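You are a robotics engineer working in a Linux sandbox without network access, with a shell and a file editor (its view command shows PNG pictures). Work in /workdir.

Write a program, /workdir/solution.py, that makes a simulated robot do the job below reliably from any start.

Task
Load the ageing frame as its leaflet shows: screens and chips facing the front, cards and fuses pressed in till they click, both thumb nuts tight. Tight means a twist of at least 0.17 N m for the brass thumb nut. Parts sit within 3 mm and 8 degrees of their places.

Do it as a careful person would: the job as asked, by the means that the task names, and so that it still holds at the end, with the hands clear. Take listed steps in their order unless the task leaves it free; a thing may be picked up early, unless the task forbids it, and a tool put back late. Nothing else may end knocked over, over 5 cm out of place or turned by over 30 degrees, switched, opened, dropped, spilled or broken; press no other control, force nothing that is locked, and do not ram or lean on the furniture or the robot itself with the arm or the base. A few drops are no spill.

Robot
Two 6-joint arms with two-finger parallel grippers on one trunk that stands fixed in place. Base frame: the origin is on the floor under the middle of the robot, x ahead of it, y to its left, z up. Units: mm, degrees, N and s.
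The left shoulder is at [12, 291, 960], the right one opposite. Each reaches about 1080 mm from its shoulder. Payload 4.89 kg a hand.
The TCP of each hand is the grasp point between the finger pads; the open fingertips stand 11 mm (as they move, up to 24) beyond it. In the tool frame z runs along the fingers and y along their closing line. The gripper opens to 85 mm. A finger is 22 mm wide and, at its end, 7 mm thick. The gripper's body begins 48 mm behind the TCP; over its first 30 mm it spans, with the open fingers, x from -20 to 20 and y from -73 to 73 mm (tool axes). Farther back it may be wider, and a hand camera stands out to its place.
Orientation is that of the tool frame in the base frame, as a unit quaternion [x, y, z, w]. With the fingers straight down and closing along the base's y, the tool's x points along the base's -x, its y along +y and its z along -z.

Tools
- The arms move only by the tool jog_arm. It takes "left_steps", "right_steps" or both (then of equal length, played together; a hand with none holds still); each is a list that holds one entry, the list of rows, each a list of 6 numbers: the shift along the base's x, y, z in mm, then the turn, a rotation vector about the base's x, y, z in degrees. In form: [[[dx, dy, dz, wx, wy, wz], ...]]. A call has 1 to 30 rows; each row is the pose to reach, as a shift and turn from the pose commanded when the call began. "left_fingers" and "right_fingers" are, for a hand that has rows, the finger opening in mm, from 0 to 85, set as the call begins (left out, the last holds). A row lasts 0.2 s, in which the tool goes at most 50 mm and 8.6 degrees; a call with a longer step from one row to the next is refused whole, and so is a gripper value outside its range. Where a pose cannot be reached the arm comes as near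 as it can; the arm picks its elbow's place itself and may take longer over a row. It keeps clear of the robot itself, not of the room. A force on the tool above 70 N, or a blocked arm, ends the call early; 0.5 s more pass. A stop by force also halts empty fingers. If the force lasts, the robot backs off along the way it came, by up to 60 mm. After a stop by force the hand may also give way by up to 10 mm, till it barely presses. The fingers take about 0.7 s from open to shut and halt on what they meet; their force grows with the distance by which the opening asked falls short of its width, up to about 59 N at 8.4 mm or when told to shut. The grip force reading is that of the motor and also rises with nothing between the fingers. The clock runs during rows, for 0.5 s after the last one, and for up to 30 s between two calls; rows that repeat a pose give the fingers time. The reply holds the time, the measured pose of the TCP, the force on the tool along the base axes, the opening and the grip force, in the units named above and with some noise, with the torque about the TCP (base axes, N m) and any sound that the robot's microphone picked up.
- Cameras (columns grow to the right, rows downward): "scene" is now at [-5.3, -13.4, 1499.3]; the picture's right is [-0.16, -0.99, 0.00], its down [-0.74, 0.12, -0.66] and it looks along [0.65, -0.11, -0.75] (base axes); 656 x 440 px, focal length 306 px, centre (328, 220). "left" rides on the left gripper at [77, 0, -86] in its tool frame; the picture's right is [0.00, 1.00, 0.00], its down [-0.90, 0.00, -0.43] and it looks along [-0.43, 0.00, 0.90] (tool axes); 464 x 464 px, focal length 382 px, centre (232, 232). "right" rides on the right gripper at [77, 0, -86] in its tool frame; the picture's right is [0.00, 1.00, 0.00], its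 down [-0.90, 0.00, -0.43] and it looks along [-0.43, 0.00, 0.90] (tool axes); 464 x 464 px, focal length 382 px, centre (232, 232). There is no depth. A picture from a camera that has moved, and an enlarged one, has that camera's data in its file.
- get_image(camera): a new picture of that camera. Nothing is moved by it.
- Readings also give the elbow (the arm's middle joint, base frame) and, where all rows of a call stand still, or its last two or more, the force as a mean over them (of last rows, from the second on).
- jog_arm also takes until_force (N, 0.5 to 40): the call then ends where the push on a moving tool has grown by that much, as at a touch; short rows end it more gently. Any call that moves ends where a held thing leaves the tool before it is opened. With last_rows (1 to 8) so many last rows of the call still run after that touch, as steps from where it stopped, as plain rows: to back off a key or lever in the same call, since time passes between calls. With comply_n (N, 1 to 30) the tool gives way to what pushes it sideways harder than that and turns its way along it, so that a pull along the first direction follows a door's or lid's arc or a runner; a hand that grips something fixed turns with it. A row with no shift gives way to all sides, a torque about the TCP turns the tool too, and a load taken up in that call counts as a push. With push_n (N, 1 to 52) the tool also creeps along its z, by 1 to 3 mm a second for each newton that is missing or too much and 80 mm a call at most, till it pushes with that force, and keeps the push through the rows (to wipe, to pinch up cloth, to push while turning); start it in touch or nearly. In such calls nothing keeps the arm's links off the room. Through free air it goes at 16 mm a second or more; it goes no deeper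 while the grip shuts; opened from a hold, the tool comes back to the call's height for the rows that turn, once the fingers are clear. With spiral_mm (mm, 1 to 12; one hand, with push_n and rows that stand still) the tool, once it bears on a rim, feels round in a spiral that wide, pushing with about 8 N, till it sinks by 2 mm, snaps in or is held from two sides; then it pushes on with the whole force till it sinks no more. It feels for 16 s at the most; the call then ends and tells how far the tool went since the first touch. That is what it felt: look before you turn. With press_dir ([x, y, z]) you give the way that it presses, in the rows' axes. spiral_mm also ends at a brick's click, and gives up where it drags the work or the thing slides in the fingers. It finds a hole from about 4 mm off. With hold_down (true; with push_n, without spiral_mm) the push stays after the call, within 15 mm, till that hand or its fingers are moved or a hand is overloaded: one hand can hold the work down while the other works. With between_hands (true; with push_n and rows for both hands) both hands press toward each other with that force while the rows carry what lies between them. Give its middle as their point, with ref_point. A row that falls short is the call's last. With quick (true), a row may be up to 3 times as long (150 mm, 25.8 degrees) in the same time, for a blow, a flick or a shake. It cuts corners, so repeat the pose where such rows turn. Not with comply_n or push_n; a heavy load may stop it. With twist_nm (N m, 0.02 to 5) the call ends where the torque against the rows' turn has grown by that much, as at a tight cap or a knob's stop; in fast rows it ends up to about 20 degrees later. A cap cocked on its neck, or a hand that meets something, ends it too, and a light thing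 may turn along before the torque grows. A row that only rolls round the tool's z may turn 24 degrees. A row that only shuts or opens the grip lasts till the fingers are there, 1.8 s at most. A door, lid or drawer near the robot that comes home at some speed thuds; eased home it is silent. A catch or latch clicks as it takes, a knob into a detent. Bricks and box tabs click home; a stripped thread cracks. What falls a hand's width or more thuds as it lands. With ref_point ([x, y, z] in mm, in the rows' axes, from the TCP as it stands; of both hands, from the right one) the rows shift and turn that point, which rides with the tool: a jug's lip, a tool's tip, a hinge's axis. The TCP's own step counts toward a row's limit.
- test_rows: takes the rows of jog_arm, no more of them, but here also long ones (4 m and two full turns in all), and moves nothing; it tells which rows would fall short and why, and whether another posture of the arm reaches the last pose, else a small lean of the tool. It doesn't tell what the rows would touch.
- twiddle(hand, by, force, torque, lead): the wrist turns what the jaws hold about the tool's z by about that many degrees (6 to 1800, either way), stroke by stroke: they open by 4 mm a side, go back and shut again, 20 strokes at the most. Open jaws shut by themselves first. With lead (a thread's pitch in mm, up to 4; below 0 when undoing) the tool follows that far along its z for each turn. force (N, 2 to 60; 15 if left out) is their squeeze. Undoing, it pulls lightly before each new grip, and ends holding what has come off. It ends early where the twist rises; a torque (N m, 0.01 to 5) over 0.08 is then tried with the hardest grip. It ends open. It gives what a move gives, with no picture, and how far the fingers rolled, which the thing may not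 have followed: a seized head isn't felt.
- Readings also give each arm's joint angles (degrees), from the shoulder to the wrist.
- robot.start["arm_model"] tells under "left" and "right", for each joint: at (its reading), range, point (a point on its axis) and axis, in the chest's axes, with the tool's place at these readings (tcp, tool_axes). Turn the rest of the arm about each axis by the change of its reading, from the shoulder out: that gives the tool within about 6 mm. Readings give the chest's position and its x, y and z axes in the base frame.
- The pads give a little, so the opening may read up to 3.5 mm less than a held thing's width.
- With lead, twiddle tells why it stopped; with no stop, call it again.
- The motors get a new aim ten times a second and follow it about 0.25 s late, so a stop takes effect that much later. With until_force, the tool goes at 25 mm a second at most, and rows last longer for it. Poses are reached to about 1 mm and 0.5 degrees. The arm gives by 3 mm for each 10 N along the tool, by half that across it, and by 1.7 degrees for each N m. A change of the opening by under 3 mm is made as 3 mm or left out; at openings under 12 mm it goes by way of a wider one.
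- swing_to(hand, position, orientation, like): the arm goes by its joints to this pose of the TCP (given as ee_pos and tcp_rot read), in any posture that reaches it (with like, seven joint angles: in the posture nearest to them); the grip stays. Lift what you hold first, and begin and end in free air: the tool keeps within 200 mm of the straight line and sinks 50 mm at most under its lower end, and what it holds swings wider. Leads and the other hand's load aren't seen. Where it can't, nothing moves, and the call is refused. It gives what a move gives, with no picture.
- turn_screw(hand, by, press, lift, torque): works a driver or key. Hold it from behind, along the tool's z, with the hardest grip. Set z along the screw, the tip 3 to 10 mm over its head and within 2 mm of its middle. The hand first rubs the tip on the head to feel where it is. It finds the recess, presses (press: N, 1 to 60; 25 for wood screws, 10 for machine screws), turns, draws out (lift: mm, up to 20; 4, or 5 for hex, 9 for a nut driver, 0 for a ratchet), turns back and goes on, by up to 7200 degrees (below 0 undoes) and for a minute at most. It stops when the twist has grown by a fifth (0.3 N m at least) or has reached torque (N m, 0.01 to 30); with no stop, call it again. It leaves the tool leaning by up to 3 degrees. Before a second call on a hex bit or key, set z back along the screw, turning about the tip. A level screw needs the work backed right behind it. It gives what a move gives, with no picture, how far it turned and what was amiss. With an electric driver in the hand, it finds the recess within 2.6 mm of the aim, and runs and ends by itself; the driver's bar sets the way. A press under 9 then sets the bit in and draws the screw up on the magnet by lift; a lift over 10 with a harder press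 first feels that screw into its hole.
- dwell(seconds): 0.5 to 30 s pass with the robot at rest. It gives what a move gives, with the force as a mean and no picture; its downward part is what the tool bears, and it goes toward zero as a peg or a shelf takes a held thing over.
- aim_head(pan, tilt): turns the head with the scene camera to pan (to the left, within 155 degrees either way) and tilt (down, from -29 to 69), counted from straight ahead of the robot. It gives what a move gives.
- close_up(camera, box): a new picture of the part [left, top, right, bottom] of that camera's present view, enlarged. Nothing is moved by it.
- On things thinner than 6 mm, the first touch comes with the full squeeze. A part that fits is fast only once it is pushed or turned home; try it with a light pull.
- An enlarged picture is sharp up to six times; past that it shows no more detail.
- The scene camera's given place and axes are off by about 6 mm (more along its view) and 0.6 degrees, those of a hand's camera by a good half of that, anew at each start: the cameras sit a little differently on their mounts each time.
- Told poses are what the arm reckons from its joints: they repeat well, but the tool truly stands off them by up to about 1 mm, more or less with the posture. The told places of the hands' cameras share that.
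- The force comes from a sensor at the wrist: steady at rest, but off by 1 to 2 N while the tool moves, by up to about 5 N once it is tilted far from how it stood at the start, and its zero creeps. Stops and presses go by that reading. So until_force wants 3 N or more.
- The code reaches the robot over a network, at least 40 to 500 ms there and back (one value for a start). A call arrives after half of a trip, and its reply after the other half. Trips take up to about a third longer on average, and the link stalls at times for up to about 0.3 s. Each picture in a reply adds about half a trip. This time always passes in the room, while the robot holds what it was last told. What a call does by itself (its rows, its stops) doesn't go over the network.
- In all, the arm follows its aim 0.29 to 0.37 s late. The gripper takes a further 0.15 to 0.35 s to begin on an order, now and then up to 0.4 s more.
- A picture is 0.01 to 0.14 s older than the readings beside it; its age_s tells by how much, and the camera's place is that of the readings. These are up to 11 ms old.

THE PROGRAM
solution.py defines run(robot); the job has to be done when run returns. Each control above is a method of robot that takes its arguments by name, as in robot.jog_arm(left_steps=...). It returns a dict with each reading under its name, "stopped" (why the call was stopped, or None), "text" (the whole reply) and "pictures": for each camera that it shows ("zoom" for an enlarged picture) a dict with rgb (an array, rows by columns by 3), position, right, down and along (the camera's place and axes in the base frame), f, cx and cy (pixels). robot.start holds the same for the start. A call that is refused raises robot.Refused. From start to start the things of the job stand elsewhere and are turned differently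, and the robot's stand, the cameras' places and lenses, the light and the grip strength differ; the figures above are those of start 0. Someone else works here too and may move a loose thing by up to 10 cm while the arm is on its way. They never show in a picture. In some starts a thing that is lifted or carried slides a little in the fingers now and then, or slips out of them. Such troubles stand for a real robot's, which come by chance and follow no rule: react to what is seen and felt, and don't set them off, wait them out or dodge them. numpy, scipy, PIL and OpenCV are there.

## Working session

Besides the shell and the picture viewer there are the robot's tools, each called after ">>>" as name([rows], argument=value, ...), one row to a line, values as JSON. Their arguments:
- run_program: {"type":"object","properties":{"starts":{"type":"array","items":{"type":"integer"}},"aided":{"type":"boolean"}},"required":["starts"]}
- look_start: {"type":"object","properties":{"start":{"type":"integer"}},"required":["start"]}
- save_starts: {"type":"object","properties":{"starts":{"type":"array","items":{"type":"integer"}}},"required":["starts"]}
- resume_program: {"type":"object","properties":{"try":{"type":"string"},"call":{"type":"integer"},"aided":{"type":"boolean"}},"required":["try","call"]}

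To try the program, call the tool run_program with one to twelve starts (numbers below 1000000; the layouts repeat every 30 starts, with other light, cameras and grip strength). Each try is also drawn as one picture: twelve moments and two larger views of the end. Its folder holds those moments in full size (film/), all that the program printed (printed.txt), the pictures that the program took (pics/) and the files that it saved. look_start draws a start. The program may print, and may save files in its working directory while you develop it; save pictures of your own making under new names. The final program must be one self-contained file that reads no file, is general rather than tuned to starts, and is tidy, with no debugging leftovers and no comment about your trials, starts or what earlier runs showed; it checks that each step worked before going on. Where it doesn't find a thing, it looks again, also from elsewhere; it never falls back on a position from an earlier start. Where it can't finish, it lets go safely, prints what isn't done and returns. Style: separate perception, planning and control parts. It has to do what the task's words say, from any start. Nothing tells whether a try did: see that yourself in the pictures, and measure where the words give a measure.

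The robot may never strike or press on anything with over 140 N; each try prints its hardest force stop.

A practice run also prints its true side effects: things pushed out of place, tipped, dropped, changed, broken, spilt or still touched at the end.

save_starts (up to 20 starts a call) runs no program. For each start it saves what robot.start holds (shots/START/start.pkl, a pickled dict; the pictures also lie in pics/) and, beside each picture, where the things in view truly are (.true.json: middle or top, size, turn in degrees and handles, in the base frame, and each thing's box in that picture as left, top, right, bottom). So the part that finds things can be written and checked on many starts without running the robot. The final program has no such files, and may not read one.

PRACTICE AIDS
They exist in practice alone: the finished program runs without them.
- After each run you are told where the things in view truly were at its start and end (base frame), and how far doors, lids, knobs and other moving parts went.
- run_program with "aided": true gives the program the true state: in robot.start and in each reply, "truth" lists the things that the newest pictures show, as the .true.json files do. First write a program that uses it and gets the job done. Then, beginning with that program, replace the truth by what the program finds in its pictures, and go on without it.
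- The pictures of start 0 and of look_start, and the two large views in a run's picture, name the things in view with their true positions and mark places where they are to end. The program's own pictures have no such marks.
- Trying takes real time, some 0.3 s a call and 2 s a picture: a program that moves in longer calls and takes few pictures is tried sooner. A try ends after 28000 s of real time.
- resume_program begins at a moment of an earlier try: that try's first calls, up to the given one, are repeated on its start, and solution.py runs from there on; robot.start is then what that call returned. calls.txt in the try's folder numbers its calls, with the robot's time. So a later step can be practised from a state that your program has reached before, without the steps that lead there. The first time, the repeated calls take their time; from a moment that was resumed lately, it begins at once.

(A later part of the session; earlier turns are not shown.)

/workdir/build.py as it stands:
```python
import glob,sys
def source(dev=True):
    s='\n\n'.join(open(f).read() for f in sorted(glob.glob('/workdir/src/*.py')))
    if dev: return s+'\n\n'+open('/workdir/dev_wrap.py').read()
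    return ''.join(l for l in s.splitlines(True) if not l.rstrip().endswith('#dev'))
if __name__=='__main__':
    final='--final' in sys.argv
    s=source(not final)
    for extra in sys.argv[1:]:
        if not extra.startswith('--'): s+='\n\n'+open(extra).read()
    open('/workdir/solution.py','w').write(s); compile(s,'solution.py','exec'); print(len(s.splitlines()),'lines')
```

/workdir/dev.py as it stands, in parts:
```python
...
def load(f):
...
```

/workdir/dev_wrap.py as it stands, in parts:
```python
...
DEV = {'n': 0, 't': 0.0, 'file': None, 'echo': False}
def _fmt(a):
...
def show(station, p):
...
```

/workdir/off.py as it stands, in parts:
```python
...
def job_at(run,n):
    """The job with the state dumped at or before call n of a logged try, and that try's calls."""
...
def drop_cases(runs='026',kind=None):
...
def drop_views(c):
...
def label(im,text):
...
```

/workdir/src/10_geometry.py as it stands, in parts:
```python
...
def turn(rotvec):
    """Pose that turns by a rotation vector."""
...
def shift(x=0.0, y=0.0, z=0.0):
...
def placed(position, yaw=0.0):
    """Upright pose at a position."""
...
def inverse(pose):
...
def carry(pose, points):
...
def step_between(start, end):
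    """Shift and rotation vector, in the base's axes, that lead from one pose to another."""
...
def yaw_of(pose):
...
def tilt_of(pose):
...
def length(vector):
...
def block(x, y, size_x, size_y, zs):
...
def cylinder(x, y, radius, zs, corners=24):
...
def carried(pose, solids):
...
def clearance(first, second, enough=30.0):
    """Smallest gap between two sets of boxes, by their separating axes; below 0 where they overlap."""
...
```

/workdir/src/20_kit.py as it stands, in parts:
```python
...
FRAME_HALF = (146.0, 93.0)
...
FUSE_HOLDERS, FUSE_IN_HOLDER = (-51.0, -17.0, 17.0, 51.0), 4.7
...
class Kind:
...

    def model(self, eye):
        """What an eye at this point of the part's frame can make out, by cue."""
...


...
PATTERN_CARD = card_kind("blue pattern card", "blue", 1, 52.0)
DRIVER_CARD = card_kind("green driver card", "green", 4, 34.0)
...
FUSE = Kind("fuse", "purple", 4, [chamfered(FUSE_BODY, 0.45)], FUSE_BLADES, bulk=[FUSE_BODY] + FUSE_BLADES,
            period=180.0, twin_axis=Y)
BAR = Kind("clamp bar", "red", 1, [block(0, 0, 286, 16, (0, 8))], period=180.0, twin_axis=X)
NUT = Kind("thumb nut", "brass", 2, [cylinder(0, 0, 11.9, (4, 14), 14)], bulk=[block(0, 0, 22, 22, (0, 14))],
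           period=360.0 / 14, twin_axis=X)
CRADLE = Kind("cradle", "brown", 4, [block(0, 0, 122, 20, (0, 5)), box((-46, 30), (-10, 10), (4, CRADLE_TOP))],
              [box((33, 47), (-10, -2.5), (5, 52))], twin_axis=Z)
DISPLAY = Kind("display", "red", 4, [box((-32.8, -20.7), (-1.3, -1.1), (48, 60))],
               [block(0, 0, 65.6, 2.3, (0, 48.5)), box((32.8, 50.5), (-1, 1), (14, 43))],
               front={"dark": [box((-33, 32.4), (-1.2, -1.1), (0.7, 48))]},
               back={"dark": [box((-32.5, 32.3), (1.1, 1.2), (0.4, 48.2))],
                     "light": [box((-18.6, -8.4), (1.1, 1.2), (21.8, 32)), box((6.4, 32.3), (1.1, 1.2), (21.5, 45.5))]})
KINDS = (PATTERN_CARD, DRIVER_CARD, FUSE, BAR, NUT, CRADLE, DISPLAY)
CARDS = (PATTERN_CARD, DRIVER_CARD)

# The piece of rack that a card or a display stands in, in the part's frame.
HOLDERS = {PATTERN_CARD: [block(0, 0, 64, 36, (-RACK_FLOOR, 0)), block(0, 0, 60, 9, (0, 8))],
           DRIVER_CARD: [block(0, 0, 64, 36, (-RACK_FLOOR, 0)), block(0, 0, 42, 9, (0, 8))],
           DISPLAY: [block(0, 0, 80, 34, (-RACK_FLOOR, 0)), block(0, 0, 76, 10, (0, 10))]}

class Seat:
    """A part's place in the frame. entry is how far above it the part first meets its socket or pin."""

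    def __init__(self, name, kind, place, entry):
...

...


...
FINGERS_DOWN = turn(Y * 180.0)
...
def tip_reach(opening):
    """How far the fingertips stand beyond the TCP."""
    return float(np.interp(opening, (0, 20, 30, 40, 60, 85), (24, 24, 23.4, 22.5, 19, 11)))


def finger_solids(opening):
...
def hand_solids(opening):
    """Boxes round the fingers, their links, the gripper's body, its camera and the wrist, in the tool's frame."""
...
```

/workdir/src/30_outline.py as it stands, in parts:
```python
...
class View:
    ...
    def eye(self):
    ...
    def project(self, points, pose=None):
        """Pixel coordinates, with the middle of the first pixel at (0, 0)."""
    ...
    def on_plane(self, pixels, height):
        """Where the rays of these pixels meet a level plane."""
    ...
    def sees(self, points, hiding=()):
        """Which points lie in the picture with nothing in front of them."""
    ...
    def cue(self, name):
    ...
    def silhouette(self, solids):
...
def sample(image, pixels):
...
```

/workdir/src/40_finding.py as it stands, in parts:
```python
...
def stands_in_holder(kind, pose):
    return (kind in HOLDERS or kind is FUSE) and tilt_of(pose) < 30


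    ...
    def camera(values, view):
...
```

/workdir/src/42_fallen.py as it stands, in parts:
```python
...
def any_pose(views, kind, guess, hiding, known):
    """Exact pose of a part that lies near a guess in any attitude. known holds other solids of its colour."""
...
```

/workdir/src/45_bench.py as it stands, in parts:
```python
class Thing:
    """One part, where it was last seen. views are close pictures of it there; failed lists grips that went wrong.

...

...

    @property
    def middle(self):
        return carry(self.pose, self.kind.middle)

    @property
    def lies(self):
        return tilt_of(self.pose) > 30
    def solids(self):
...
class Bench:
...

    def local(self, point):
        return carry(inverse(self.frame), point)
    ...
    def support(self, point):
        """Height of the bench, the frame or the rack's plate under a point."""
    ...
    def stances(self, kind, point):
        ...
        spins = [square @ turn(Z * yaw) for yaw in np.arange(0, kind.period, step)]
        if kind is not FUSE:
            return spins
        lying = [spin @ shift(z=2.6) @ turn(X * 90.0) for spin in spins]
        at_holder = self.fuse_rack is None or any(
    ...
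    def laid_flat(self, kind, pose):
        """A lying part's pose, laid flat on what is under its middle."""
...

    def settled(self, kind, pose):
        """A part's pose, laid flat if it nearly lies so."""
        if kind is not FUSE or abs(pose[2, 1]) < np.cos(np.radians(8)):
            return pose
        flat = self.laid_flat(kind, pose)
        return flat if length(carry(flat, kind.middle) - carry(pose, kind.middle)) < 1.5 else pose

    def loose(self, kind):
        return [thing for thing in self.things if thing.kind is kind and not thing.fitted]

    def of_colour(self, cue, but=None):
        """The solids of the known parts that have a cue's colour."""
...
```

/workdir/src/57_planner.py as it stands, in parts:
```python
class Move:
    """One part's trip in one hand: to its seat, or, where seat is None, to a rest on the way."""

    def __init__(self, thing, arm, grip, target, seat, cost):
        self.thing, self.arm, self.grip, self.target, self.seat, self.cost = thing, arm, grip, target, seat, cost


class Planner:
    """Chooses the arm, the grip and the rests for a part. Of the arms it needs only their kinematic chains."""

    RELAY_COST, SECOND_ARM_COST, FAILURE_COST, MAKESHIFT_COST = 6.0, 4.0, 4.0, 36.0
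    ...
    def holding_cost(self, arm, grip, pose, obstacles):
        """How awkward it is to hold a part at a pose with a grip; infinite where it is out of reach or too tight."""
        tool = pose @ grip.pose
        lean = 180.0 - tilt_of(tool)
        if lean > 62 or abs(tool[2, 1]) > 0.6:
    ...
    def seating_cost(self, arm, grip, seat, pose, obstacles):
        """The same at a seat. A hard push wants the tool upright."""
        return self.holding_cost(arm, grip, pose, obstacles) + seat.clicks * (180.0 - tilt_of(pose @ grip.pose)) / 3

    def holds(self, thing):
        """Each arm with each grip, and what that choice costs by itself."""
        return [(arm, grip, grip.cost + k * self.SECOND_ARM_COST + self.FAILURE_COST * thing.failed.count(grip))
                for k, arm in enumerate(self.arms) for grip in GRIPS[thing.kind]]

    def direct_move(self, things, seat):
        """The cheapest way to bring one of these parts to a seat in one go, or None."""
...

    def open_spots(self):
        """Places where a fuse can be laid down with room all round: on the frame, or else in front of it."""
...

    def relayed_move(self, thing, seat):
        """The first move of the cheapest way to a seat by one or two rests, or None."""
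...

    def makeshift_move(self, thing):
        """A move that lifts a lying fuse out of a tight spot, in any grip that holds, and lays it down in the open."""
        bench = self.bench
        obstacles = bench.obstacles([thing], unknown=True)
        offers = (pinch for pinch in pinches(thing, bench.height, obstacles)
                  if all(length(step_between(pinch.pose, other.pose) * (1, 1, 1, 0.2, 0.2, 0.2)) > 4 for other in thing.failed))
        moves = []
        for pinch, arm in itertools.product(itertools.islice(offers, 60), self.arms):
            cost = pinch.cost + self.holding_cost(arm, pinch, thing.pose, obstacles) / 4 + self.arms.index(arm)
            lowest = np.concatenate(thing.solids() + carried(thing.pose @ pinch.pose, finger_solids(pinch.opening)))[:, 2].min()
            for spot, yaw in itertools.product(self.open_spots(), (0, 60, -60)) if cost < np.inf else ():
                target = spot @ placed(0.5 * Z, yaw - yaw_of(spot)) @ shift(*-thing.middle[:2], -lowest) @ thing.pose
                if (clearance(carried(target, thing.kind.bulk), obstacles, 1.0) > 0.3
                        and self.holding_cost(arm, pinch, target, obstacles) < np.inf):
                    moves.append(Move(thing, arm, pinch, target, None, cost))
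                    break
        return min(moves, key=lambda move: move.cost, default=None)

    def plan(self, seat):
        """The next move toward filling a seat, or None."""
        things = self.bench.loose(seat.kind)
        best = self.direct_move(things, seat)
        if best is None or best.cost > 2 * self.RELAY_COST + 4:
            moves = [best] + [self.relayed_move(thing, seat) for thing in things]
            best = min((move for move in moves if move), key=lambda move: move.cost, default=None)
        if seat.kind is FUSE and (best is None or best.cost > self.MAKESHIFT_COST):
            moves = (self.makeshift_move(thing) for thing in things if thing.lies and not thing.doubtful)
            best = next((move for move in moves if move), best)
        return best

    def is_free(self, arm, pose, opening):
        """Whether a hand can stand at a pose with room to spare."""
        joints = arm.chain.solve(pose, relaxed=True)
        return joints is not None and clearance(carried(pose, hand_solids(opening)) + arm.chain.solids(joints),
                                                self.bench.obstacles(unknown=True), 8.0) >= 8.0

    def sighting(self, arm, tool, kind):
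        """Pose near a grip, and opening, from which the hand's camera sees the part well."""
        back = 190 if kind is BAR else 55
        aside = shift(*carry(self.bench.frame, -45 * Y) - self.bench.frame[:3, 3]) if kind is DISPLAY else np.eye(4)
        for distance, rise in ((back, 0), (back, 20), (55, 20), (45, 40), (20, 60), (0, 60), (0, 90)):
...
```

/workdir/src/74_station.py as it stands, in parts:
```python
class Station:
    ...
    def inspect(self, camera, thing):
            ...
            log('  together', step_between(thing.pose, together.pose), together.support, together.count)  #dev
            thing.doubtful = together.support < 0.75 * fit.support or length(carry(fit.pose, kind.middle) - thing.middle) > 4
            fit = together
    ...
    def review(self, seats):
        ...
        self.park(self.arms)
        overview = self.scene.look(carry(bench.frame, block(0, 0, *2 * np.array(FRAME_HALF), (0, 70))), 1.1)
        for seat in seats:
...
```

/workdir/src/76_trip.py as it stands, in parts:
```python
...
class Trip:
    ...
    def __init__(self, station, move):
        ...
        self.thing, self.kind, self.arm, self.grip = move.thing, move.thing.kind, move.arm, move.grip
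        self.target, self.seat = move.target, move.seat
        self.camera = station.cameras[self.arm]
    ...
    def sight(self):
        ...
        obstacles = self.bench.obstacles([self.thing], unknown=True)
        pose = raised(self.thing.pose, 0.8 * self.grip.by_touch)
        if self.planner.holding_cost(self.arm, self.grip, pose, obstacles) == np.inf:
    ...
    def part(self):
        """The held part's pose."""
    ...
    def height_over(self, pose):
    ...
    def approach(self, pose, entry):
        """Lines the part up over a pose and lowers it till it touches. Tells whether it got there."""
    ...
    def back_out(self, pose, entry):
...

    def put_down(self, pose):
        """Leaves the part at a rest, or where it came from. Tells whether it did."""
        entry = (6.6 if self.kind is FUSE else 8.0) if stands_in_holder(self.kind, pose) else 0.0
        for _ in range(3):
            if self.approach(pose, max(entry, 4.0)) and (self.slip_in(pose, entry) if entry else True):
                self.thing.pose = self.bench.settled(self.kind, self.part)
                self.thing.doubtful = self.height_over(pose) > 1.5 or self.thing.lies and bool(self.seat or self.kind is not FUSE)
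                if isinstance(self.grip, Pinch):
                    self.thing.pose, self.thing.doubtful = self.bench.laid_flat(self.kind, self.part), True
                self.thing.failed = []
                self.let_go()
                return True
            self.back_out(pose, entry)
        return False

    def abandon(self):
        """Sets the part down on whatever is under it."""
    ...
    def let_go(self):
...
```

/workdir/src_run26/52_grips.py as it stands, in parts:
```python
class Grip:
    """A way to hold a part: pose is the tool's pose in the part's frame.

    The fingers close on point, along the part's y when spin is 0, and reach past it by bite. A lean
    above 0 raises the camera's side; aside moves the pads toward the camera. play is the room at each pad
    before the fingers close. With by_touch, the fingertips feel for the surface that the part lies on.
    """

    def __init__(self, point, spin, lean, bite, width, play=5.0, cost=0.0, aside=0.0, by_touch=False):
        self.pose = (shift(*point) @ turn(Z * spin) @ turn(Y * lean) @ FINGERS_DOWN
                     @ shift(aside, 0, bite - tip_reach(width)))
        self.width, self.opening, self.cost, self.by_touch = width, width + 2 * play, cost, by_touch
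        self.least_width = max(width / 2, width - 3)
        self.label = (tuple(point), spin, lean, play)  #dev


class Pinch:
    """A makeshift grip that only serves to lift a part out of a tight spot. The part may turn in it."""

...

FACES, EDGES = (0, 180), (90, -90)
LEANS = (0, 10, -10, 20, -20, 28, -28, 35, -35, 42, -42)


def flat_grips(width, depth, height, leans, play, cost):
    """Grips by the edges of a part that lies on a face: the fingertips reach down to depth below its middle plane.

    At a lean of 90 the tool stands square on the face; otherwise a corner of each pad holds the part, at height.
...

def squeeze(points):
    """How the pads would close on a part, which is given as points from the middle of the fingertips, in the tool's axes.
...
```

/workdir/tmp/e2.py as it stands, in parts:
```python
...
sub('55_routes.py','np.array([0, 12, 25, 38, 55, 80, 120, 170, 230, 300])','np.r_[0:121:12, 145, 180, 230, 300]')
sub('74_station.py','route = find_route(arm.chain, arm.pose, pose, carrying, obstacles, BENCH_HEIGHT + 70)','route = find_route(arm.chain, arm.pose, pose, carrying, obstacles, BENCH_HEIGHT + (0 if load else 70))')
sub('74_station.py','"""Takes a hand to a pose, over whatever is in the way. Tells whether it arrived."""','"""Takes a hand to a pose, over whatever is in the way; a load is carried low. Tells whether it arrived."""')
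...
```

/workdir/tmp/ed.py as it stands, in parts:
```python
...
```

```bash
cd /workdir && cat > tmp/e1.py <<'E'
exec(open('/workdir/tmp/ed.py').read())
sub('74_station','thing.middle) > 4','thing.middle) > 2')
sub('20_kit','(0, 20, 30, 40, 60, 85), (24, 24, 23.4, 22.5, 19, 11)','(0, 20, 30, 40, 50, 60, 72, 85), (24, 24, 23.4, 22.5, 21.1, 19, 15.7, 11)')
cut('52_grips','class Grip:','class Pinch','''class Grip:
    """A way to hold a part: pose is the tool's pose in the part's frame.

    The fingers close on point, along the part's y when spin is 0, and reach past it by bite. A lean
    above 0 raises the camera's side; aside moves the pads toward the camera. play is the room at each pad
    before the fingers close. With by_touch, the fingertips feel for the surface that the part lies on.
    With sideways, the part's x counts as its up.
    """

    def __init__(self, point, spin, lean, bite, width, play=5.0, cost=0.0, aside=0.0, by_touch=False, sideways=False):
        self.pose = (shift(*point) @ turn(Y * 90 * sideways) @ turn(Z * spin) @ turn(Y * lean) @ FINGERS_DOWN
                     @ shift(aside, 0, bite - tip_reach(width)))
        self.width, self.opening, self.cost, self.by_touch = width, width + 2 * play, cost, by_touch
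        self.least_width = max(width / 2, width - 3)
        self.label = (tuple(point), spin, lean, play, 'touch' * by_touch, 'sideways' * sideways)  #dev


''')
cut('52_grips','def flat_grips(','def squeeze(','''def either_way(*angles):
    return [sign * angle for angle in angles for sign in (1, -1)]


def flat_grips(point, width, depth, leans, play, cost, sideways=False):
    """Grips by the edges of a part that lies on a face: the fingertips reach down to depth below a point in it.

    At a lean of 90 the tool stands square on the face; otherwise a corner of each pad holds the part.
    Below 62 the same grip can then hold the part upright.
    """
    grips = []
    for spin, lean in itertools.product(EDGES, leans):
        under = -depth * np.sign(spin) * np.sign(lean)
        aside = 0.0 if abs(lean) == 90 else -11.0 * np.sign(lean) * np.sign(90 - abs(lean))
        grips.append(Grip(point + under * Y, spin, lean, 0, width, play, cost, aside, True, sideways))
    return grips


def all_round(point, spins, bite, width, play, cost, sideways=False):
    """Grips on a point from every side."""
    return [Grip(point, spin, lean, bite, width, play, cost, sideways=sideways) for spin in spins for lean in range(-165, 181, 15)]


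def card_grips(width):
    return ([Grip((0, 0, 39), spin, lean, 8, 8, 4.5) for spin in FACES for lean in LEANS]
            + [Grip((0, 0, 28), spin, lean, 9, width, 4, 3.0) for spin in EDGES for lean in LEANS])


def fallen_card_grips(width):
    return (flat_grips((0, 0, 39), width, 3.2, SLANTS, 3.5, 2.0) + all_round((0, 0, 39), EDGES, 5, width, 3.5, 1.5)
            + all_round((0, 0, 16), EDGES, 7, width, 3.5, 4.0) + all_round((0, 0, 39), FACES, 4, 8, 4.5, 1.0)
            + flat_grips((0, 0, 22), 44, 0.5, SLANTS[4:], 3.5, 5.0, True) + all_round((0, 0, 22), EDGES, 7, 44, 3.5, 4.0, True))


GRIPS = {
    PATTERN_CARD: card_grips(52.0),
    DRIVER_CARD: card_grips(34.0),
    FUSE: ([Grip((0, 0, 14), spin, lean, 4.5 - abs(lean) / 9, 5, 4) for spin in FACES for lean in LEANS[:5]]
           + [Grip((0, 0, 14), spin, lean, 4.5 - abs(lean) / 9, 19, 3, 1.0) for spin in EDGES for lean in LEANS[:7]]
           + flat_grips((0, 0, 14.5), 19, 1.8, (-35, -40), 3, 0.0)
           + flat_grips((0, 0, 13), 19, 1.8, (90, -90), 3, 0.0)
           + flat_grips((0, 0, 13), 19, 1.8, (-50, -60, 60, -75, 75, 105, -105, 120, -120, 135), 3, 0.5)),
    BAR: [Grip((x, 0, 1), spin, 0, 0, 16, 5, abs(x) / 20) for spin in FACES for x in (0, 30, -30, 60, -60)],
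    NUT: [Grip((0, 0, 4.5), spin, 0, 0, 23, 5) for spin in range(0, 360, 30)],
    CRADLE: ([Grip((x, 0, 9), spin, lean, 6.5 - abs(lean) / 6, 20, 4, abs(x) / 20)
              for spin in FACES for x in (0, -25) for lean in LEANS[:7]]
             + [Grip((40, -6.25, 42), spin, lean, 8, 14, 4, 4.0) for spin in EDGES for lean in LEANS[:7]]
             + [Grip((40, -6.25, 42), spin, lean, 8, 7.5, 5, 6.0) for spin in FACES for lean in LEANS[:7]]),
    DISPLAY: [Grip((2, 0, 38), spin, lean, 8, 2.3, 5.5, spin / 60) for spin in FACES for lean in LEANS[:7]],
}

# Further grips for parts that have fallen over.
FALLEN_GRIPS = {
    PATTERN_CARD: fallen_card_grips(52.0),
    DRIVER_CARD: fallen_card_grips(34.0),
    FUSE: [Grip((0, 0, 13), spin, lean, 1.5, 5, 4, 2.0) for spin in FACES for lean in either_way(45, 65, 90, 135) + [180]],
    BAR: [Grip((x, 0, 4), spin, lean, 5, 8, 5, abs(x) / 20, sideways=True)
          for spin in EDGES for lean in either_way(90) for x in (0, 50, -50)],
    NUT: [Grip((0, 0, 9), spin, lean, 0.5 if lean % 90 else 4, 23, 4, 2.0)
          for spin in range(0, 360, 30) for lean in either_way(45, 90, 135) + [180]],
    CRADLE: (flat_grips((40, -6.25, 40), 14, 3.1, SLANTS, 4, 3.0) + all_round((40, -6.25, 42), EDGES, 6, 14, 4, 3.0)
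             + all_round((-8, 0, 8), FACES, 4, 20, 4, 3.0) + all_round((-8, 0, 8), EDGES, 5, 16, 4, 3.0, True)),
    DISPLAY: (flat_grips((0, 0, 46), 65.6, 0.75, SLANTS[:12], 3, 5.0)
              + flat_grips((20, 0, 24.25), 48.5, 0.75, SLANTS[:12], 3.5, 3.0, True)
              + flat_grips((4, 0, 24.25), 48.5, 0.75, SLANTS[12:], 3.5, 3.0, True)
              + all_round((14, 0, 24.25), EDGES, 6, 48.5, 3.5, 2.0, True) + all_round((8, 0, 30), FACES, 4, 2.3, 5.5, 1.0)),
}


''')
sub('52_grips','''LEANS = (0, 10, -10, 20, -20, 28, -28, 35, -35, 42, -42)


def either_way(*angles):
    return [sign * angle for angle in angles for sign in (1, -1)]
''','''LEANS = [0] + either_way(10, 20, 28, 35, 42)
SLANTS = either_way(33, 39, 45, 52, 60, 75, 90, 105, 120, 135)
''')
sub('52_grips','''FACES, EDGES = (0, 180)''','''def either_way(*angles):
    return [sign * angle for angle in angles for sign in (1, -1)]


FACES, EDGES = (0, 180)''')
# planner
sub('57_planner','''                for k, arm in enumerate(self.arms) for grip in GRIPS[thing.kind]]''','''                for k, arm in enumerate(self.arms) for grip in GRIPS[thing.kind] + FALLEN_GRIPS[thing.kind] * thing.lies]''')
cut('57_planner','    def open_spots(','    def relayed_move','''    def open_spots(self, thing):
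        """Places where a part can be laid down with room all round: on the frame, or else on the bench."""
        bench, size = self.bench, np.ptp(np.concatenate(thing.kind.bulk), axis=0).max()
        spots = ([bench.frame @ shift(x, -45) for x in (60, -60, 0)]
                 + [bench.ground @ shift(x, -145) for x in (90, 30, -30, -90)]
                 + [bench.ground @ shift(x, y) for x, y in ((-210, 70), (-210, 130), (60, 145), (-60, 145), (0, 145))])
        room = block(0, 0, size + 31, min(size + 17, 90), (0, 9))
        parts = [solid for other in bench.things if other is not thing for solid in other.solids()]
        return [spot for spot in spots if clearance([carry(spot, room)], parts) > 0][:3]

    def rests(self, thing):
        """Poses in which a part can be put down, to be taken again another way."""
        bench, kind = self.bench, thing.kind
        holders = [pose for held, pose in bench.holders if held is kind or kind in CARDS and held is PATTERN_CARD]
        if kind is FUSE and bench.fuse_rack is not None:
            holders = [bench.fuse_rack @ shift(0, y, FUSE_IN_HOLDER) for y in FUSE_HOLDERS]
        stances = [np.eye(4)] + [DISPLAY_ON_SIDE] * (kind is DISPLAY and thing.lies)
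        in_holders = [holder @ turn(Z * spin) @ stance for holder in holders for spin in FACES for stance in stances]
        in_open = []
        if kind in (CRADLE, BAR, NUT):
            in_open += [bench.ground @ shift(x, y) @ turn(Z * yaw)
                        for x, y in ((0, -140), (-90, -140), (90, -140), (-210, 70), (-210, 130), (0, 145))
                        for yaw in (0, 90, 180, -90)]
        if kind is FUSE or thing.lies and kind is not BAR:
            lying = kind.lying(thing.pose[2, 1] > 0 or kind is FUSE)
            in_open += [spot @ turn(Z * yaw) @ lying for spot in self.open_spots(thing)
                        for yaw in ((0, 45, -45) if kind is FUSE else range(0, 360, 45))]
        others = [solid for other in bench.things if other is not thing for solid in other.solids()]
        fixed = bench.obstacles([thing], unknown=True)
        in_open = [pose for pose in in_open if clearance(carried(raised(pose, 1.0), kind.bulk), fixed, 1.0) > 0.5]
        return [pose for pose in in_holders + in_open if clearance(carried(pose, kind.bulk), others, 5.0) >= 5.0]

''')
cut('57_planner','    def makeshift_move(','    def is_free','''    def makeshift_move(self, thing):
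        """A move that lifts a part out of a tight spot or an odd attitude, in any grip that holds.

        It lays the part down in the open, as flat as it can.
        """
        bench, kind = self.bench, thing.kind
        obstacles = bench.obstacles([thing], unknown=True)
        offers = [(arm, grip, cost) for arm, grip, cost in self.holds(thing) if grip not in thing.failed]
        if kind is FUSE:
            fresh = (pinch for pinch in pinches(thing, bench.support(thing.middle), obstacles) if all(
                length(step_between(pinch.pose, other.pose) * (1, 1, 1, 0.2, 0.2, 0.2)) > 4 for other in thing.failed))
            offers += [(arm, pinch, pinch.cost + self.arms.index(arm))
                       for pinch, arm in itertools.product(itertools.islice(fresh, 60), self.arms)]
        options = []
        for arm, grip, cost in offers:
            cost += self.holding_cost(arm, grip, thing.pose, obstacles) / 4
            for tip in [0 * Y] + either_way(25 * Y, 50 * Y, 33 * X) if cost < np.inf else ():
                pose = thing.pose @ grip.pose @ turn(tip) @ inverse(grip.pose)
                options.append((cost + 12 * (1 - abs(pose[2, 2 if kind in (BAR, NUT) else 1])) + length(tip) / 25, arm, grip, pose))
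        for cost, arm, grip, pose in sorted(options, key=lambda option: option[0])[:60]:
            lowest = np.concatenate(carried(pose, kind.bulk + carried(grip.pose, finger_solids(grip.opening))))[:, 2].min()
            middle = np.concatenate(carried(pose, kind.bulk)).mean(0)
            for spot, yaw in itertools.product(self.open_spots(thing), (0, 60, -60, 120, -120)):
                target = spot @ placed(0.5 * Z, yaw - yaw_of(spot)) @ shift(*-middle[:2], -lowest) @ pose
                if (clearance(carried(target, kind.bulk), obstacles, 1.0) > 0.3
                        and self.holding_cost(arm, grip, target, obstacles) < np.inf):
                    return Move(thing, arm, grip, target, None, cost, makeshift=True)
        return None

    def best_move(self, things, seat):
        best = self.direct_move(things, seat)
        if best is None or best.cost > 2 * self.RELAY_COST + 4:
            moves = [best] + [self.relayed_move(thing, seat) for thing in things]
            best = min((move for move in moves if move), key=lambda move: move.cost, default=None)
        if best is None or best.cost > self.MAKESHIFT_COST and seat.kind is FUSE:
            moves = (self.makeshift_move(thing) for thing in things if thing.lies and not thing.doubtful)
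            best = next((move for move in moves if move), best)
        return best

    def plan(self, seat):
        """The next move toward filling a seat, or None. A part that has fallen comes first, as it may be in the way."""
        things = self.bench.loose(seat.kind)
        fallen = [thing for thing in things if len(thing.failed) < 3 and (
            thing.lies and seat.kind is not FUSE or clearance(thing.solids(), [self.bench.over_frame], 1.0) < 0)]
        return fallen and self.best_move(fallen, seat) or self.best_move(things, seat)

''')
sub('57_planner','''    """One part's trip in one hand: to its seat, or, where seat is None, to a rest on the way."""

    def __init__(self, thing, arm, grip, target, seat, cost):
        self.thing, self.arm, self.grip, self.target, self.seat, self.cost = thing, arm, grip, target, seat, cost
''','''    """One part's trip in one hand: to its seat, or, where seat is None, to a rest on the way.

    After a makeshift move it is open how the part will come to lie.
    """

    def __init__(self, thing, arm, grip, target, seat, cost, makeshift=False):
        self.thing, self.arm, self.grip, self.target, self.seat, self.cost = thing, arm, grip, target, seat, cost
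        self.makeshift = makeshift
''')
sub('20_kit','''    def model(self, eye):''','''    def lying(self, on_front):
        """Its pose when it lies on its front or its back, round the origin."""
        attitude = turn(X * (90.0 if on_front else -90.0))
        points = carry(attitude, np.concatenate(self.bulk))
        return shift(*-(points.min(0) + points.max(0))[:2] / 2, -points[:, 2].min()) @ attitude

    def model(self, eye):''')
sub('20_kit','''CARDS = (PATTERN_CARD, DRIVER_CARD)
''','''CARDS = (PATTERN_CARD, DRIVER_CARD)
DISPLAY_ON_SIDE = shift(30, 0, 32.8) @ turn(Y * -90.0)
''')
sub('45_bench','''    def local(self, point):''','''    @property
    def over_frame(self):
        """A box round the space on the frame."""
        return carry(self.frame, block(0, 0, 2 * FRAME_HALF[0], 2 * FRAME_HALF[1], (0, 70)))

    def local(self, point):''')
sub('74_station','self.scene.look(carry(bench.frame, block(0, 0, *2 * np.array(FRAME_HALF), (0, 70))), 1.1)','self.scene.look(bench.over_frame, 1.1)')
cut('45_bench','    def settled(','    def loose(','''    def settled(self, kind, pose):
        """A part's pose, laid flat if it nearly lies so, and not sunk into what bears it."""
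        if kind in (FUSE, DISPLAY) and abs(pose[2, 1]) > np.cos(np.radians(8 if kind is FUSE else 1.5)):
            flat = self.laid_flat(kind, pose)
            if length(carry(flat, kind.middle) - carry(pose, kind.middle)) < 1.5:
                return flat
        sunk = max(self.support(corner) - corner[2] for corner in carry(pose, kind.bulk[0]))
        return raised(pose, sunk) if 0 < sunk < 1.5 else pose

''')
sub('40_finding','''    return (kind in HOLDERS or kind is FUSE) and tilt_of(pose) < 30''','''    return (kind in HOLDERS or kind is FUSE) and (tilt_of(pose) < 30 or kind is DISPLAY and pose[2, 0] > 0.98)''')
sub('40_finding','''    if kind is not FUSE:
        return pose[2, 2]
''','''    if kind is BAR:
        return pose[2, 2]
    if kind is NUT:
        collar = carry(pose, cylinder(0, 0, 4, [2], 8))
        shown = np.mean((sample(view.cue(kind.cue), view.project(collar)) - 0.5) * view.sees(collar))
        return pose[2, 2] + shown - 3 * (clearance([carry(pose, block(0, 0, 8, 8, (0, 4)))], hiding[:-1], 1.0) < -2)
''')
cut('76_trip','    def put_down(','    def abandon','''    def put_down(self, pose):
        """Leaves the part at a rest, or where it came from. Tells whether it did."""
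        thing, kind = self.thing, self.kind
        entry = HOLDER_DEPTHS[kind] if stands_in_holder(kind, pose) and not self.makeshift else 0.0
        for _ in range(3):
            if self.approach(pose, max(entry, 4.0)) and (self.slip_in(pose, entry) if entry else True):
                thing.pose = self.bench.settled(kind, self.part)
                as_planned = self.height_over(pose) < 1.5 and not self.makeshift
                thing.doubtful = not as_planned or thing.lies and (kind is not FUSE or self.seat is not None)
                thing.failed = thing.failed if self.seat else []
                self.let_go()
                return True
            self.back_out(pose, entry)
        return False

''')
sub('76_trip','self.target, self.seat = move.target, move.seat','self.target, self.seat, self.makeshift = move.target, move.seat, move.makeshift')
sub('20_kit','''

class Seat:''','''HOLDER_DEPTHS = {PATTERN_CARD: 8.0, DRIVER_CARD: 8.0, DISPLAY: 10.0, FUSE: 6.6}


class Seat:''')
E
python3 tmp/e1.py; cat > tmp/t27.py <<'E'
exec(open('off.py').read())
import time,pickle,os
DEV['echo']=False
for c in drop_cases(sys.argv[1],sys.argv[2]):
    job,st,S,V=drop_views(c); t=c['truth']; k=c['kind']; b=st.bench
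    if len(V)<2: continue
    V=V[:3]; known=b.of_colour(k.cue); hid=b.obstacles(); spot=c['spot']
    fn=f"tmp/pose_{c['run']}_{k.name}.pkl"
    if not os.path.exists(fn):
        if k is DISPLAY:
            v=V[0]; m=(v.cue('red')>.5)&~ndimage.binary_dilation(v.silhouette(known),iterations=4); lab,n=ndimage.label(m)
            if n: j=np.argmax(np.bincount(lab.ravel())[1:])+1; spot=v.on_plane(np.argwhere(lab==j).mean(0)[::-1],t['centre'][2])
        f=any_pose(V,k,shift(*spot-k.centre),hid,known); pickle.dump((f.pose,f.support),open(fn,'wb'))
    pose,sup=pickle.load(open(fn,'rb'))
    if sup<.6: continue
    th=Thing(k,b.settled(k,pose)); th.doubtful=False
    seat=[s for s in job.seats if s.kind is k][-1]
    if k is DISPLAY or k is CRADLE:
        for s,x in zip([s for s in job.seats if s.kind is CRADLE],b.loose(CRADLE)):
            if k is DISPLAY and clearance(carried(b.frame@s.place,CRADLE.bulk),th.solids())>0: x.pose=b.frame@s.place; x.fitted=True
    b.things.append(th)
    print(c['run'],k.name,b.local(th.middle).round(),'up in part',th.pose[2,:3].round(2))
    for _ in range(4):
        t0=time.time(); m=st.planner.best_move([th],seat)
        if m is None: print('    NONE %.0fs'%(time.time()-t0)); break
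        print('   ','seat' if m.seat else ('makeshift' if m.makeshift else 'rest',b.local(m.target[:3,3]).round().tolist(),m.target[2,:3].round(2).tolist()),m.arm.side,_fmt(m.grip.label),'leans',round(180-tilt_of(th.pose@m.grip.pose)),round(180-tilt_of(m.target@m.grip.pose)),'cost %.1f %.0fs'%(m.cost,time.time()-t0))
        th.pose=b.laid_flat(k,m.target) if m.makeshift else m.target
        if m.seat: break
E
python3 tmp/t27.py 026 display > tmp/o.txt & python3 tmp/t27.py 026 card,cradle,fuse; wait; cat tmp/o.txt
```

```text
026:31 green driver card [213.  56.  14.] up in part [-0.   -0.09  1.  ]
    seat right ((0, 0, 39), 0, 0, 4.50, , ) leans 5 0 cost 2.1 0s
026:31 cradle [-281.  225.  -18.] up in part [ 0.   -1.   -0.02]
    seat right ((40.00, -3.15, 40.00), -90, 60, 4, touch, ) leans 31 60 cost 12.5 1s
026:31 fuse [201. -37.  -7.] up in part [-0.39 -0.02  0.92]
    seat right ((0, 0, 14), 0, -10, 4, , ) leans 13 10 cost 6.0 0s
026:32 fuse [200. -71. -10.] up in part [0.01 0.03 1.  ]
    seat right ((0, 0, 14), 0, 0, 4, , ) leans 2 0 cost 0.4 0s
026:33 fuse [135.   5.   3.] up in part [ 0. -1.  0.]
    ('makeshift', [60.0, -52.0, 3.0], [0.0, -1.0, 0.0]) right ((0.00, 1.80, 13.00), 90, -90, 3, touch, ) leans 0 0 cost 0.0 10s
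    ('rest', [200.0, -37.0, -23.0], [0.0, 0.0, 1.0]) right ((0.00, 1.80, 14.50), 90, -35, 3, touch, ) leans 55 35 cost 15.6 5s
    seat right ((0, 0, 14), 0, 0, 4, , ) leans 0 0 cost 0.2 0s
026:33 cradle [-174.   16.   -0.] up in part [-0.28  0.94  0.21]
    ('rest', [-86.0, -45.0, 10.0], [0.0, 1.0, 0.0]) right ((-8, 0, 8), -90, -90, 4, , sideways) leans 21 0 cost 23.3 6s
    seat right ((40.00, -9.35, 40.00), 90, 60, 4, touch, ) leans 30 60 cost 12.4 0s
026:34 cradle [-246.  113.  -18.] up in part [ 0.   -1.   -0.01]
    seat right ((40.00, -3.15, 40.00), -90, 60, 4, touch, ) leans 31 60 cost 12.8 1s
026:34 fuse [94. 20. 11.] up in part [ 0.   -1.    0.03]
    ('makeshift', [59.0, -52.0, 3.0], [0.0, -1.0, 0.03]) right ((0.00, 1.80, 13.00), 90, -90, 3, touch, ) leans 2 2 cost 0.1 17s
    ('rest', [200.0, -37.0, -23.0], [0.0, 0.0, 1.0]) right ((0.00, 1.80, 14.50), 90, -35, 3, touch, ) leans 55 35 cost 15.6 3s
    seat right ((0, 0, 14), 0, 0, 4, , ) leans 0 0 cost 0.2 0s
026:36 fuse [-44.  46.   6.] up in part [ 0.01  0.   -1.  ]
    ('makeshift', [60.0, -50.0, 22.0], [0.22, 0.73, -0.64]) right (pinch, 19.77, 24.79, 1.58) leans 0 50 cost 7.0 12s
    ('rest', [200.0, -37.0, -23.0], [0.0, 0.0, 1.0]) right ((0.00, -1.80, 14.50), -90, -35, 3, touch, ) leans 55 35 cost 15.6 4s
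    seat right ((0, 0, 14), 180, 0, 4, , ) leans 0 0 cost 0.2 0s
026:36 cradle [-298.  258.  -21.] up in part [0.   0.01 1.  ]
    seat right ((0, 0, 9), 180, 0, 4, , ) leans 0 0 cost 0.4 0s
026:37 fuse [99. 23. 21.] up in part [ 0.01 -0.03  1.  ]
    seat right ((0, 0, 14), 0, 0, 4, , ) leans 2 0 cost 0.4 0s
026:37 cradle [-140.   -8.   10.] up in part [-0.01  1.   -0.  ]
    seat right ((40.00, -9.35, 40.00), 90, 60, 4, touch, ) leans 30 60 cost 12.1 1s
026:38 cradle [-84. -61.   7.] up in part [-0. -0.  1.]
    seat right ((0, 0, 9), 0, 0, 4, , ) leans 0 0 cost 0.4 0s
026:38 blue pattern card [276. 110. -24.] up in part [0.   1.   0.08]
    NONE 14s
026:39 cradle [-240.  104.  -18.] up in part [-0.   -1.   -0.01]
    NONE 8s
026:39 green driver card [ 97. 107. -23.] up in part [ 0.01 -0.98 -0.22]
    ('makeshift', [58.0, -18.0, 14.0], [0.01, -0.98, -0.22]) right ((0, 0, 16), -90, 105, 3.50, , ) leans 2 2 cost 4.4 15s
    ('rest', [214.0, 121.0, -24.0], [0.0, 0.0, 1.0]) right ((0.00, 3.20, 39.00), 90, -33, 3.50, touch, ) leans 57 33 cost 27.1 12s
    seat right ((0, 0, 39), 180, 20, 4.50, , ) leans 20 20 cost 10.6 0s
026:40 cradle [-248.  192.  -16.] up in part [-0.   -0.92  0.39]
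    ('rest', [-86.0, -45.0, 10.0], [0.0, -1.0, 0.0]) right ((-8, 0, 8), -90, 90, 4, , sideways) leans 23 0 cost 23.4 8s
    seat right ((40, -6.25, 42), 90, -30, 4, , ) leans 60 30 cost 12.2 1s
026:40 fuse [110.   6.   3.] up in part [-0.  1.  0.]
    ('rest', [53.0, -38.0, 3.0], [0.0, 1.0, 0.0]) right ((0.00, -1.80, 13.00), -90, -90, 3, touch, ) leans 0 0 cost 23.5 4s
    ('rest', [200.0, -37.0, -23.0], [0.0, 0.0, 1.0]) right ((0.00, -1.80, 14.50), -90, -35, 3, touch, ) leans 55 35 cost 15.8 3s
    seat right ((0, 0, 14), 180, 0, 4, , ) leans 0 0 cost 0.2 0s
026:40 green driver card [213.  56.  14.] up in part [-0.   -0.08  1.  ]
    seat right ((0, 0, 39), 0, 0, 4.50, , ) leans 5 0 cost 2.6 0s
026:41 cradle [-187.    1.   -1.] up in part [0.28 0.96 0.01]
    seat right ((40.00, -9.35, 40.00), 90, 60, 4, touch, ) leans 33 60 cost 12.4 0s
026:41 fuse [198. -85. -17.] up in part [-0.45 -0.89  0.01]
    ('makeshift', [53.0, -45.0, 14.0], [-0.04, -1.0, 0.01]) right (pinch, 19.76, 25.27, 4.46) leans 12 28 cost 5.8 13s
    ('rest', [200.0, -105.0, -23.0], [0.0, 0.0, 1.0]) right ((0.00, 1.80, 14.50), 90, -40, 3, touch, ) leans 50 40 cost 15.8 4s
    seat right ((0, 0, 14), 0, 0, 4, , ) leans 0 0 cost 0.2 0s
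026:31 display [-20. -63.  11.] up in part [-0.17  0.98 -0.1 ]
    NONE 3s
026:32 display [-263.  -48.   -9.] up in part [-0.03  0.95  0.32]
    seat right ((0.00, -0.75, 46.00), 90, 52, 3, touch, ) leans 19 52 cost 12.0 0s
026:33 display [-246. -104.   22.] up in part [ 0.   -0.53  0.85]
    ('rest', [-240.0, -138.0, -24.0], [0.0, 0.0, 1.0]) right ((0.00, 0.75, 46.00), -90, 33, 3, touch, ) leans 1 33 cost 16.8 6s
    seat right ((2, 0, 38), 0, 0, 5.50, , ) leans 0 0 cost 0.3 0s
026:34 display [-140. -117.  -23.] up in part [-0.13  0.72 -0.68]
    ('rest', [3.0, -130.0, -27.0], [0.0, 1.0, 0.0]) right ((0.00, -0.75, 46.00), -90, -75, 3, touch, ) leans 59 15 cost 32.3 9s
    seat right ((0.00, -0.75, 46.00), -90, -33, 3, touch, ) leans 57 33 cost 14.6 0s
026:36 display [-141.  -35.    6.] up in part [-0.49 -0.77 -0.41]
    NONE 9s
026:37 display [-130.  -80.    9.] up in part [-0.14  0.99 -0.06]
    seat right ((0.00, -0.75, 46.00), 90, 60, 3, touch, ) leans 35 60 cost 14.6 0s
026:38 display [-90.  28.  12.] up in part [-0.01 -0.98  0.19]
    seat right ((0.00, 0.75, 46.00), -90, 60, 3, touch, ) leans 19 60 cost 13.4 0s
026:39 display [-80. -85.   0.] up in part [-0.  1. -0.]
    seat right ((0.00, -0.75, 46.00), 90, 60, 3, touch, ) leans 30 60 cost 14.2 1s
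026:40 display [-237.  -32.   -8.] up in part [0.   0.93 0.37]
    seat right ((0.00, -0.75, 46.00), 90, 52, 3, touch, ) leans 16 52 cost 11.6 0s
026:41 display [-270.  -64.  -15.] up in part [ 0.01  1.   -0.  ]
    NONE 8s
```

```bash
cd /workdir && cat > tmp/why.py <<'E'
def why(st,th,pose=None):
    import collections
    b=st.bench; obstacles=b.obstacles([th],unknown=True); out=collections.defaultdict(list); pose=th.pose if pose is None else pose
    for arm,grip,_ in st.planner.holds(th):
        if arm is not st.arms[0]: continue
        tool=pose@grip.pose; lean=180-tilt_of(tool)
        if lean>62 or abs(tool[2,1])>.6: continue
        c=st.planner.holding_cost(arm,grip,pose,obstacles)
        if c<np.inf: out['ok'].append((grip.label,round(lean),round(c,1))); continue
        hand=hand_solids(grip.opening); S=carried(tool,finger_solids(grip.width)+hand)+[s for h in (3,15,35) for s in carried(over(tool,h),hand)]
        gaps=[clearance(S,[o],3) for o in obstacles]; j=int(np.argmin(gaps))
        if gaps[j]<.5: out[str(b.local(obstacles[j].mean(0)).round())].append((grip.label,round(lean),round(gaps[j],1)))
        else: out['ik'].append((grip.label,round(lean)))
    for k,v in out.items():
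        v=sorted(v,key=lambda e:-e[-1]); print('   ',k,len(v),_fmt(v[:3]))
E
cat > tmp/t28.py <<'E'
exec(open('off.py').read()); exec(open('tmp/why.py').read())
import pickle
for run,kind in (('026:38','card'),('026:31','display'),('026:36','display'),('026:41','display')):
    c=[c for c in drop_cases('026',kind) if c['run']==run][0]; job,st,S=job_at(run,c['state']); k=c['kind']; b=st.bench
    th=Thing(k,b.settled(k,pickle.load(open(f"tmp/pose_{run}_{k.name}.pkl",'rb'))[0])); b.things.append(th)
    print(run,show(st,th.pose),len(st.planner.rests(th)),len(st.planner.open_spots(th))); why(st,th)
E
python3 tmp/t28.py
```

```text
026:38 [314.15 104.48 -26.64  61.81 -72.16 -77.75] 18 3
    [  0.   0. -48.] 24 ((((0.00, -3.20, 39.00), 90, 90, 3.50, touch, ), 4, 0.20), (((0.00, -3.20, 39.00), -90, -90, 3.50, touch, ), 4, 0.20), (((0, 0, 39), 90, 90, 3.50, , ), 4, -1.60))
    [212. 119.  15.] 7 ((((0, 0, 28), -90, -42, 4, , ), 44, -14.50), (((0.00, -3.20, 39.00), 90, 33, 3.50, touch, ), 53, -15.90), (((0.00, -3.20, 39.00), -90, -33, 3.50, touch, ), 53, -15.90))
    [212.  51.  15.] 11 ((((0.00, -3.20, 39.00), 90, 52, 3.50, touch, ), 34, -3.80), (((0.00, -3.20, 39.00), -90, -52, 3.50, touch, ), 34, -3.80), (((0, 0, 39), 90, 60, 3.50, , ), 26, -5.10))
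    ik 6 ((((0.00, -3.20, 39.00), 90, 60, 3.50, touch, ), 26), (((0.00, -3.20, 39.00), -90, -60, 3.50, touch, ), 26), (((0.00, -3.20, 39.00), 90, 105, 3.50, touch, ), 19))
    [620.   9.  59.] 18 ((((0.00, -3.20, 39.00), 90, 120, 3.50, touch, ), 34, -3.60), (((0.00, -3.20, 39.00), -90, -120, 3.50, touch, ), 34, -3.60), (((0, 0, 39), 90, 120, 3.50, , ), 34, -7.30))
    [615. 203. -16.] 5 ((((0.00, -0.50, 22.00), 90, 90, 3.50, touch, sideways), 4, -4.40), (((0.00, -0.50, 22.00), 90, 75, 3.50, touch, sideways), 15, -5.30), (((0.00, -0.50, 22.00), -90, -75, 3.50, touch, sideways), 15, -5.30))
    [710.  90.  59.] 3 ((((0, 0, 39), 90, 135, 3.50, , ), 49, -23.80), (((0, 0, 16), 90, 135, 3.50, , ), 49, -40.00), (((0, 0, 16), -90, -135, 3.50, , ), 49, -40.00))
    [212. 119.  -7.] 2 ((((0, 0, 16), -90, -30, 3.50, , ), 56, -19.90), (((0, 0, 39), -90, -30, 3.50, , ), 56, -20.30))
    [590. 315. 122.] 16 ((((0.00, -0.50, 22.00), -90, -90, 3.50, touch, sideways), 4, -20.00), (((0, 0, 22), -90, -90, 3.50, , sideways), 4, -20.00), (((0.00, -0.50, 22.00), 90, 105, 3.50, touch, sideways), 16, -39.40))
026:31 [ 6.89 -9.28 13.25 95.77  7.79 -7.55] 20 3
    ok 19 ((((0.00, -0.75, 46.00), 90, 39, 3, touch, ), 58, 7.40), (((20.00, -0.75, 24.25), 90, 45, 3.50, touch, sideways), 55, 7.40), (((0.00, -0.75, 46.00), 90, 45, 3, touch, ), 52, 6.70))
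    [201. -37. -10.] 1 ((((20.00, -0.75, 24.25), 90, 39, 3.50, touch, sideways), 61, -1.20))
    [ 14. -69.   4.] 14 ((((4.00, -0.75, 24.25), 90, 135, 3.50, touch, sideways), 36, -0.20), (((4.00, -0.75, 24.25), -90, -135, 3.50, touch, sideways), 36, -0.20), (((4.00, -0.75, 24.25), 90, 120, 3.50, touch, sideways), 21, -0.60))
    [  0.   0. -14.] 10 ((((14, 0, 24.25), 90, 75, 3.50, , sideways), 25, -4.90), (((14, 0, 24.25), -90, -75, 3.50, , sideways), 25, -4.90), (((14, 0, 24.25), 90, 135, 3.50, , sideways), 36, -6.10))
026:36 [-189.36  -70.52   13.93  -68.6    93.84  -27.41] 20 3
    [  0.   0. -14.] 27 ((((0.00, 0.75, 46.00), 90, -75, 3, touch, ), 50, -2.80), (((4.00, 0.75, 24.25), 90, -135, 3.50, touch, sideways), 27, -12.00), (((4.00, 0.75, 24.25), -90, 135, 3.50, touch, sideways), 27, -12.00))
    [-14. -69.   4.] 1 ((((0.00, 0.75, 46.00), -90, 75, 3, touch, ), 50, -7.00))
026:41 [-238.52  -12.29  -13.23   90.15   -3.93   -3.39] 20 3
    [-267. -107.   30.] 4 ((((0.00, -0.75, 46.00), 90, 33, 3, touch, ), 57, -13.10), (((0.00, -0.75, 46.00), -90, -33, 3, touch, ), 57, -13.10), (((0.00, -0.75, 46.00), 90, 39, 3, touch, ), 51, -13.80))
    [-199.  -71.    5.] 10 ((((0.00, -0.75, 46.00), 90, 60, 3, touch, ), 30, -7.70), (((0.00, -0.75, 46.00), -90, -60, 3, touch, ), 30, -7.70), (((20.00, -0.75, 24.25), -90, -33, 3.50, touch, sideways), 57, -7.70))
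    [-240.  -71.    0.] 22 ((((0.00, -0.75, 46.00), 90, 75, 3, touch, ), 15, -2.10), (((0.00, -0.75, 46.00), -90, -75, 3, touch, ), 15, -2.10), (((20.00, -0.75, 24.25), 90, 75, 3.50, touch, sideways), 15, -4.10))
    [  0.  -0. -14.] 5 ((((14, 0, 24.25), 90, 45, 3.50, , sideways), 45, -15.80), (((20.00, -0.75, 24.25), 90, 39, 3.50, touch, sideways), 51, -18.90), (((14, 0, 24.25), -90, -30, 3.50, , sideways), 60, -21.30))
    [-267.  -73.   30.] 8 ((((4.00, -0.75, 24.25), 90, 120, 3.50, touch, sideways), 30, -9.80), (((4.00, -0.75, 24.25), -90, -120, 3.50, touch, sideways), 30, -9.80), (((4.00, -0.75, 24.25), 90, 135, 3.50, touch, sideways), 45, -13.80))
    [  0.   0. -48.] 1 ((((14, 0, 24.25), -90, -150, 3.50, , sideways), 60, -25.80))
```

```bash
cd /workdir && cat > tmp/e1.py <<'E'
exec(open('/workdir/tmp/ed.py').read())
sub('57_planner','''        tool = pose @ grip.pose
        lean = 180.0''','''        tool = raised(pose @ grip.pose, 0.5 * grip.by_touch)
        lean = 180.0''')
sub('76_trip','raised(self.thing.pose, 0.8 * self.grip.by_touch)','raised(self.thing.pose, 0.4 * self.grip.by_touch)')
sub('52_grips','width, 3.2, SLANTS','width, 2.9, SLANTS')
sub('52_grips','''    DISPLAY: (flat_grips((0, 0, 46), 65.6, 0.75, SLANTS[:12], 3, 5.0)
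''','''    DISPLAY: (flat_grips((0, 0, 46), 65.6, 0.75, SLANTS[:12], 3, 5.0)
              + flat_grips((0, 0, 8), 65.6, 0.75, either_way(110, 130, 150), 3, 5.0)
              + flat_grips((-8, 0, 24.25), 48.5, 0.75, either_way(60, 120, 140), 3.5, 4.0, True)
''')
sub('57_planner','''        """The same at a seat. A hard push wants the tool upright."""
        return self.holding_cost(arm, grip, pose, obstacles) + seat.clicks * (180.0 - tilt_of(pose @ grip.pose)) / 3
''','''        """The same at a seat. A hard push wants the tool upright, and any seat a firm grip."""
        cost = self.holding_cost(arm, grip, pose, obstacles) + 20 * (grip not in GRIPS[seat.kind])
        return cost + seat.clicks * (180.0 - tilt_of(pose @ grip.pose)) / 3
''')
E
python3 tmp/e1.py; cat > tmp/t28.py <<'E'
exec(open('off.py').read()); exec(open('tmp/why.py').read())
import pickle
for run,kind in (('026:31','display'),):
    c=[c for c in drop_cases('026',kind) if c['run']==run][0]; job,st,S=job_at(run,c['state']); k=c['kind']; b=st.bench
    th=Thing(k,b.settled(k,pickle.load(open(f"tmp/pose_{run}_{k.name}.pkl",'rb'))[0])); th.doubtful=False
    for s,x in zip([s for s in job.seats if s.kind is CRADLE],b.loose(CRADLE)):
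        print(clearance(carried(b.frame@s.place,CRADLE.bulk),th.solids()))
        if k is DISPLAY and clearance(carried(b.frame@s.place,CRADLE.bulk),th.solids())>0: x.pose=b.frame@s.place; x.fitted=True
    b.things.append(th)
    print(run,show(st,th.pose),len(st.planner.rests(th)),len(st.planner.open_spots(th))); why(st,th)
E
python3 tmp/t28.py
```

```text
-7.51796421186782
-4.773785498431835
1.5371594713357162
2.285804337449502
026:31 [ 6.89 -9.28 13.25 95.77  7.79 -7.55] 10 1
    [-28. -75.  29.] 20 ((((-8.00, -0.75, 24.25), 90, 120, 3.50, touch, sideways), 21, -0.50), (((-8.00, -0.75, 24.25), -90, -120, 3.50, touch, sideways), 21, -0.50), (((0.00, -0.75, 46.00), 90, 75, 3, touch, ), 23, -1.90))
    ok 6 ((((-8.00, -0.75, 24.25), 90, 60, 3.50, touch, sideways), 40, 5.60), (((0.00, -0.75, 8.00), -90, -130, 3, touch, ), 35, 4.90), (((-8.00, -0.75, 24.25), -90, -60, 3.50, touch, sideways), 40, 3.40))
    ik 2 ((((0.00, -0.75, 8.00), 90, 150, 3, touch, ), 55), (((0.00, -0.75, 8.00), -90, -150, 3, touch, ), 55))
    [108. -75.  29.] 2 ((((20.00, -0.75, 24.25), 90, 39, 3.50, touch, sideways), 61, -15.20), (((20.00, -0.75, 24.25), -90, -39, 3.50, touch, sideways), 61, -15.20))
    [ 60. -69.  10.] 24 ((((4.00, -0.75, 24.25), 90, 120, 3.50, touch, sideways), 21, -5.40), (((4.00, -0.75, 24.25), -90, -120, 3.50, touch, sideways), 21, -5.40), (((4.00, -0.75, 24.25), 90, 105, 3.50, touch, sideways), 8, -7.90))
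    [ 14. -69.   4.] 2 ((((4.00, -0.75, 24.25), 90, 90, 3.50, touch, sideways), 11, -2.10), (((4.00, -0.75, 24.25), -90, -90, 3.50, touch, sideways), 11, -2.10))
```

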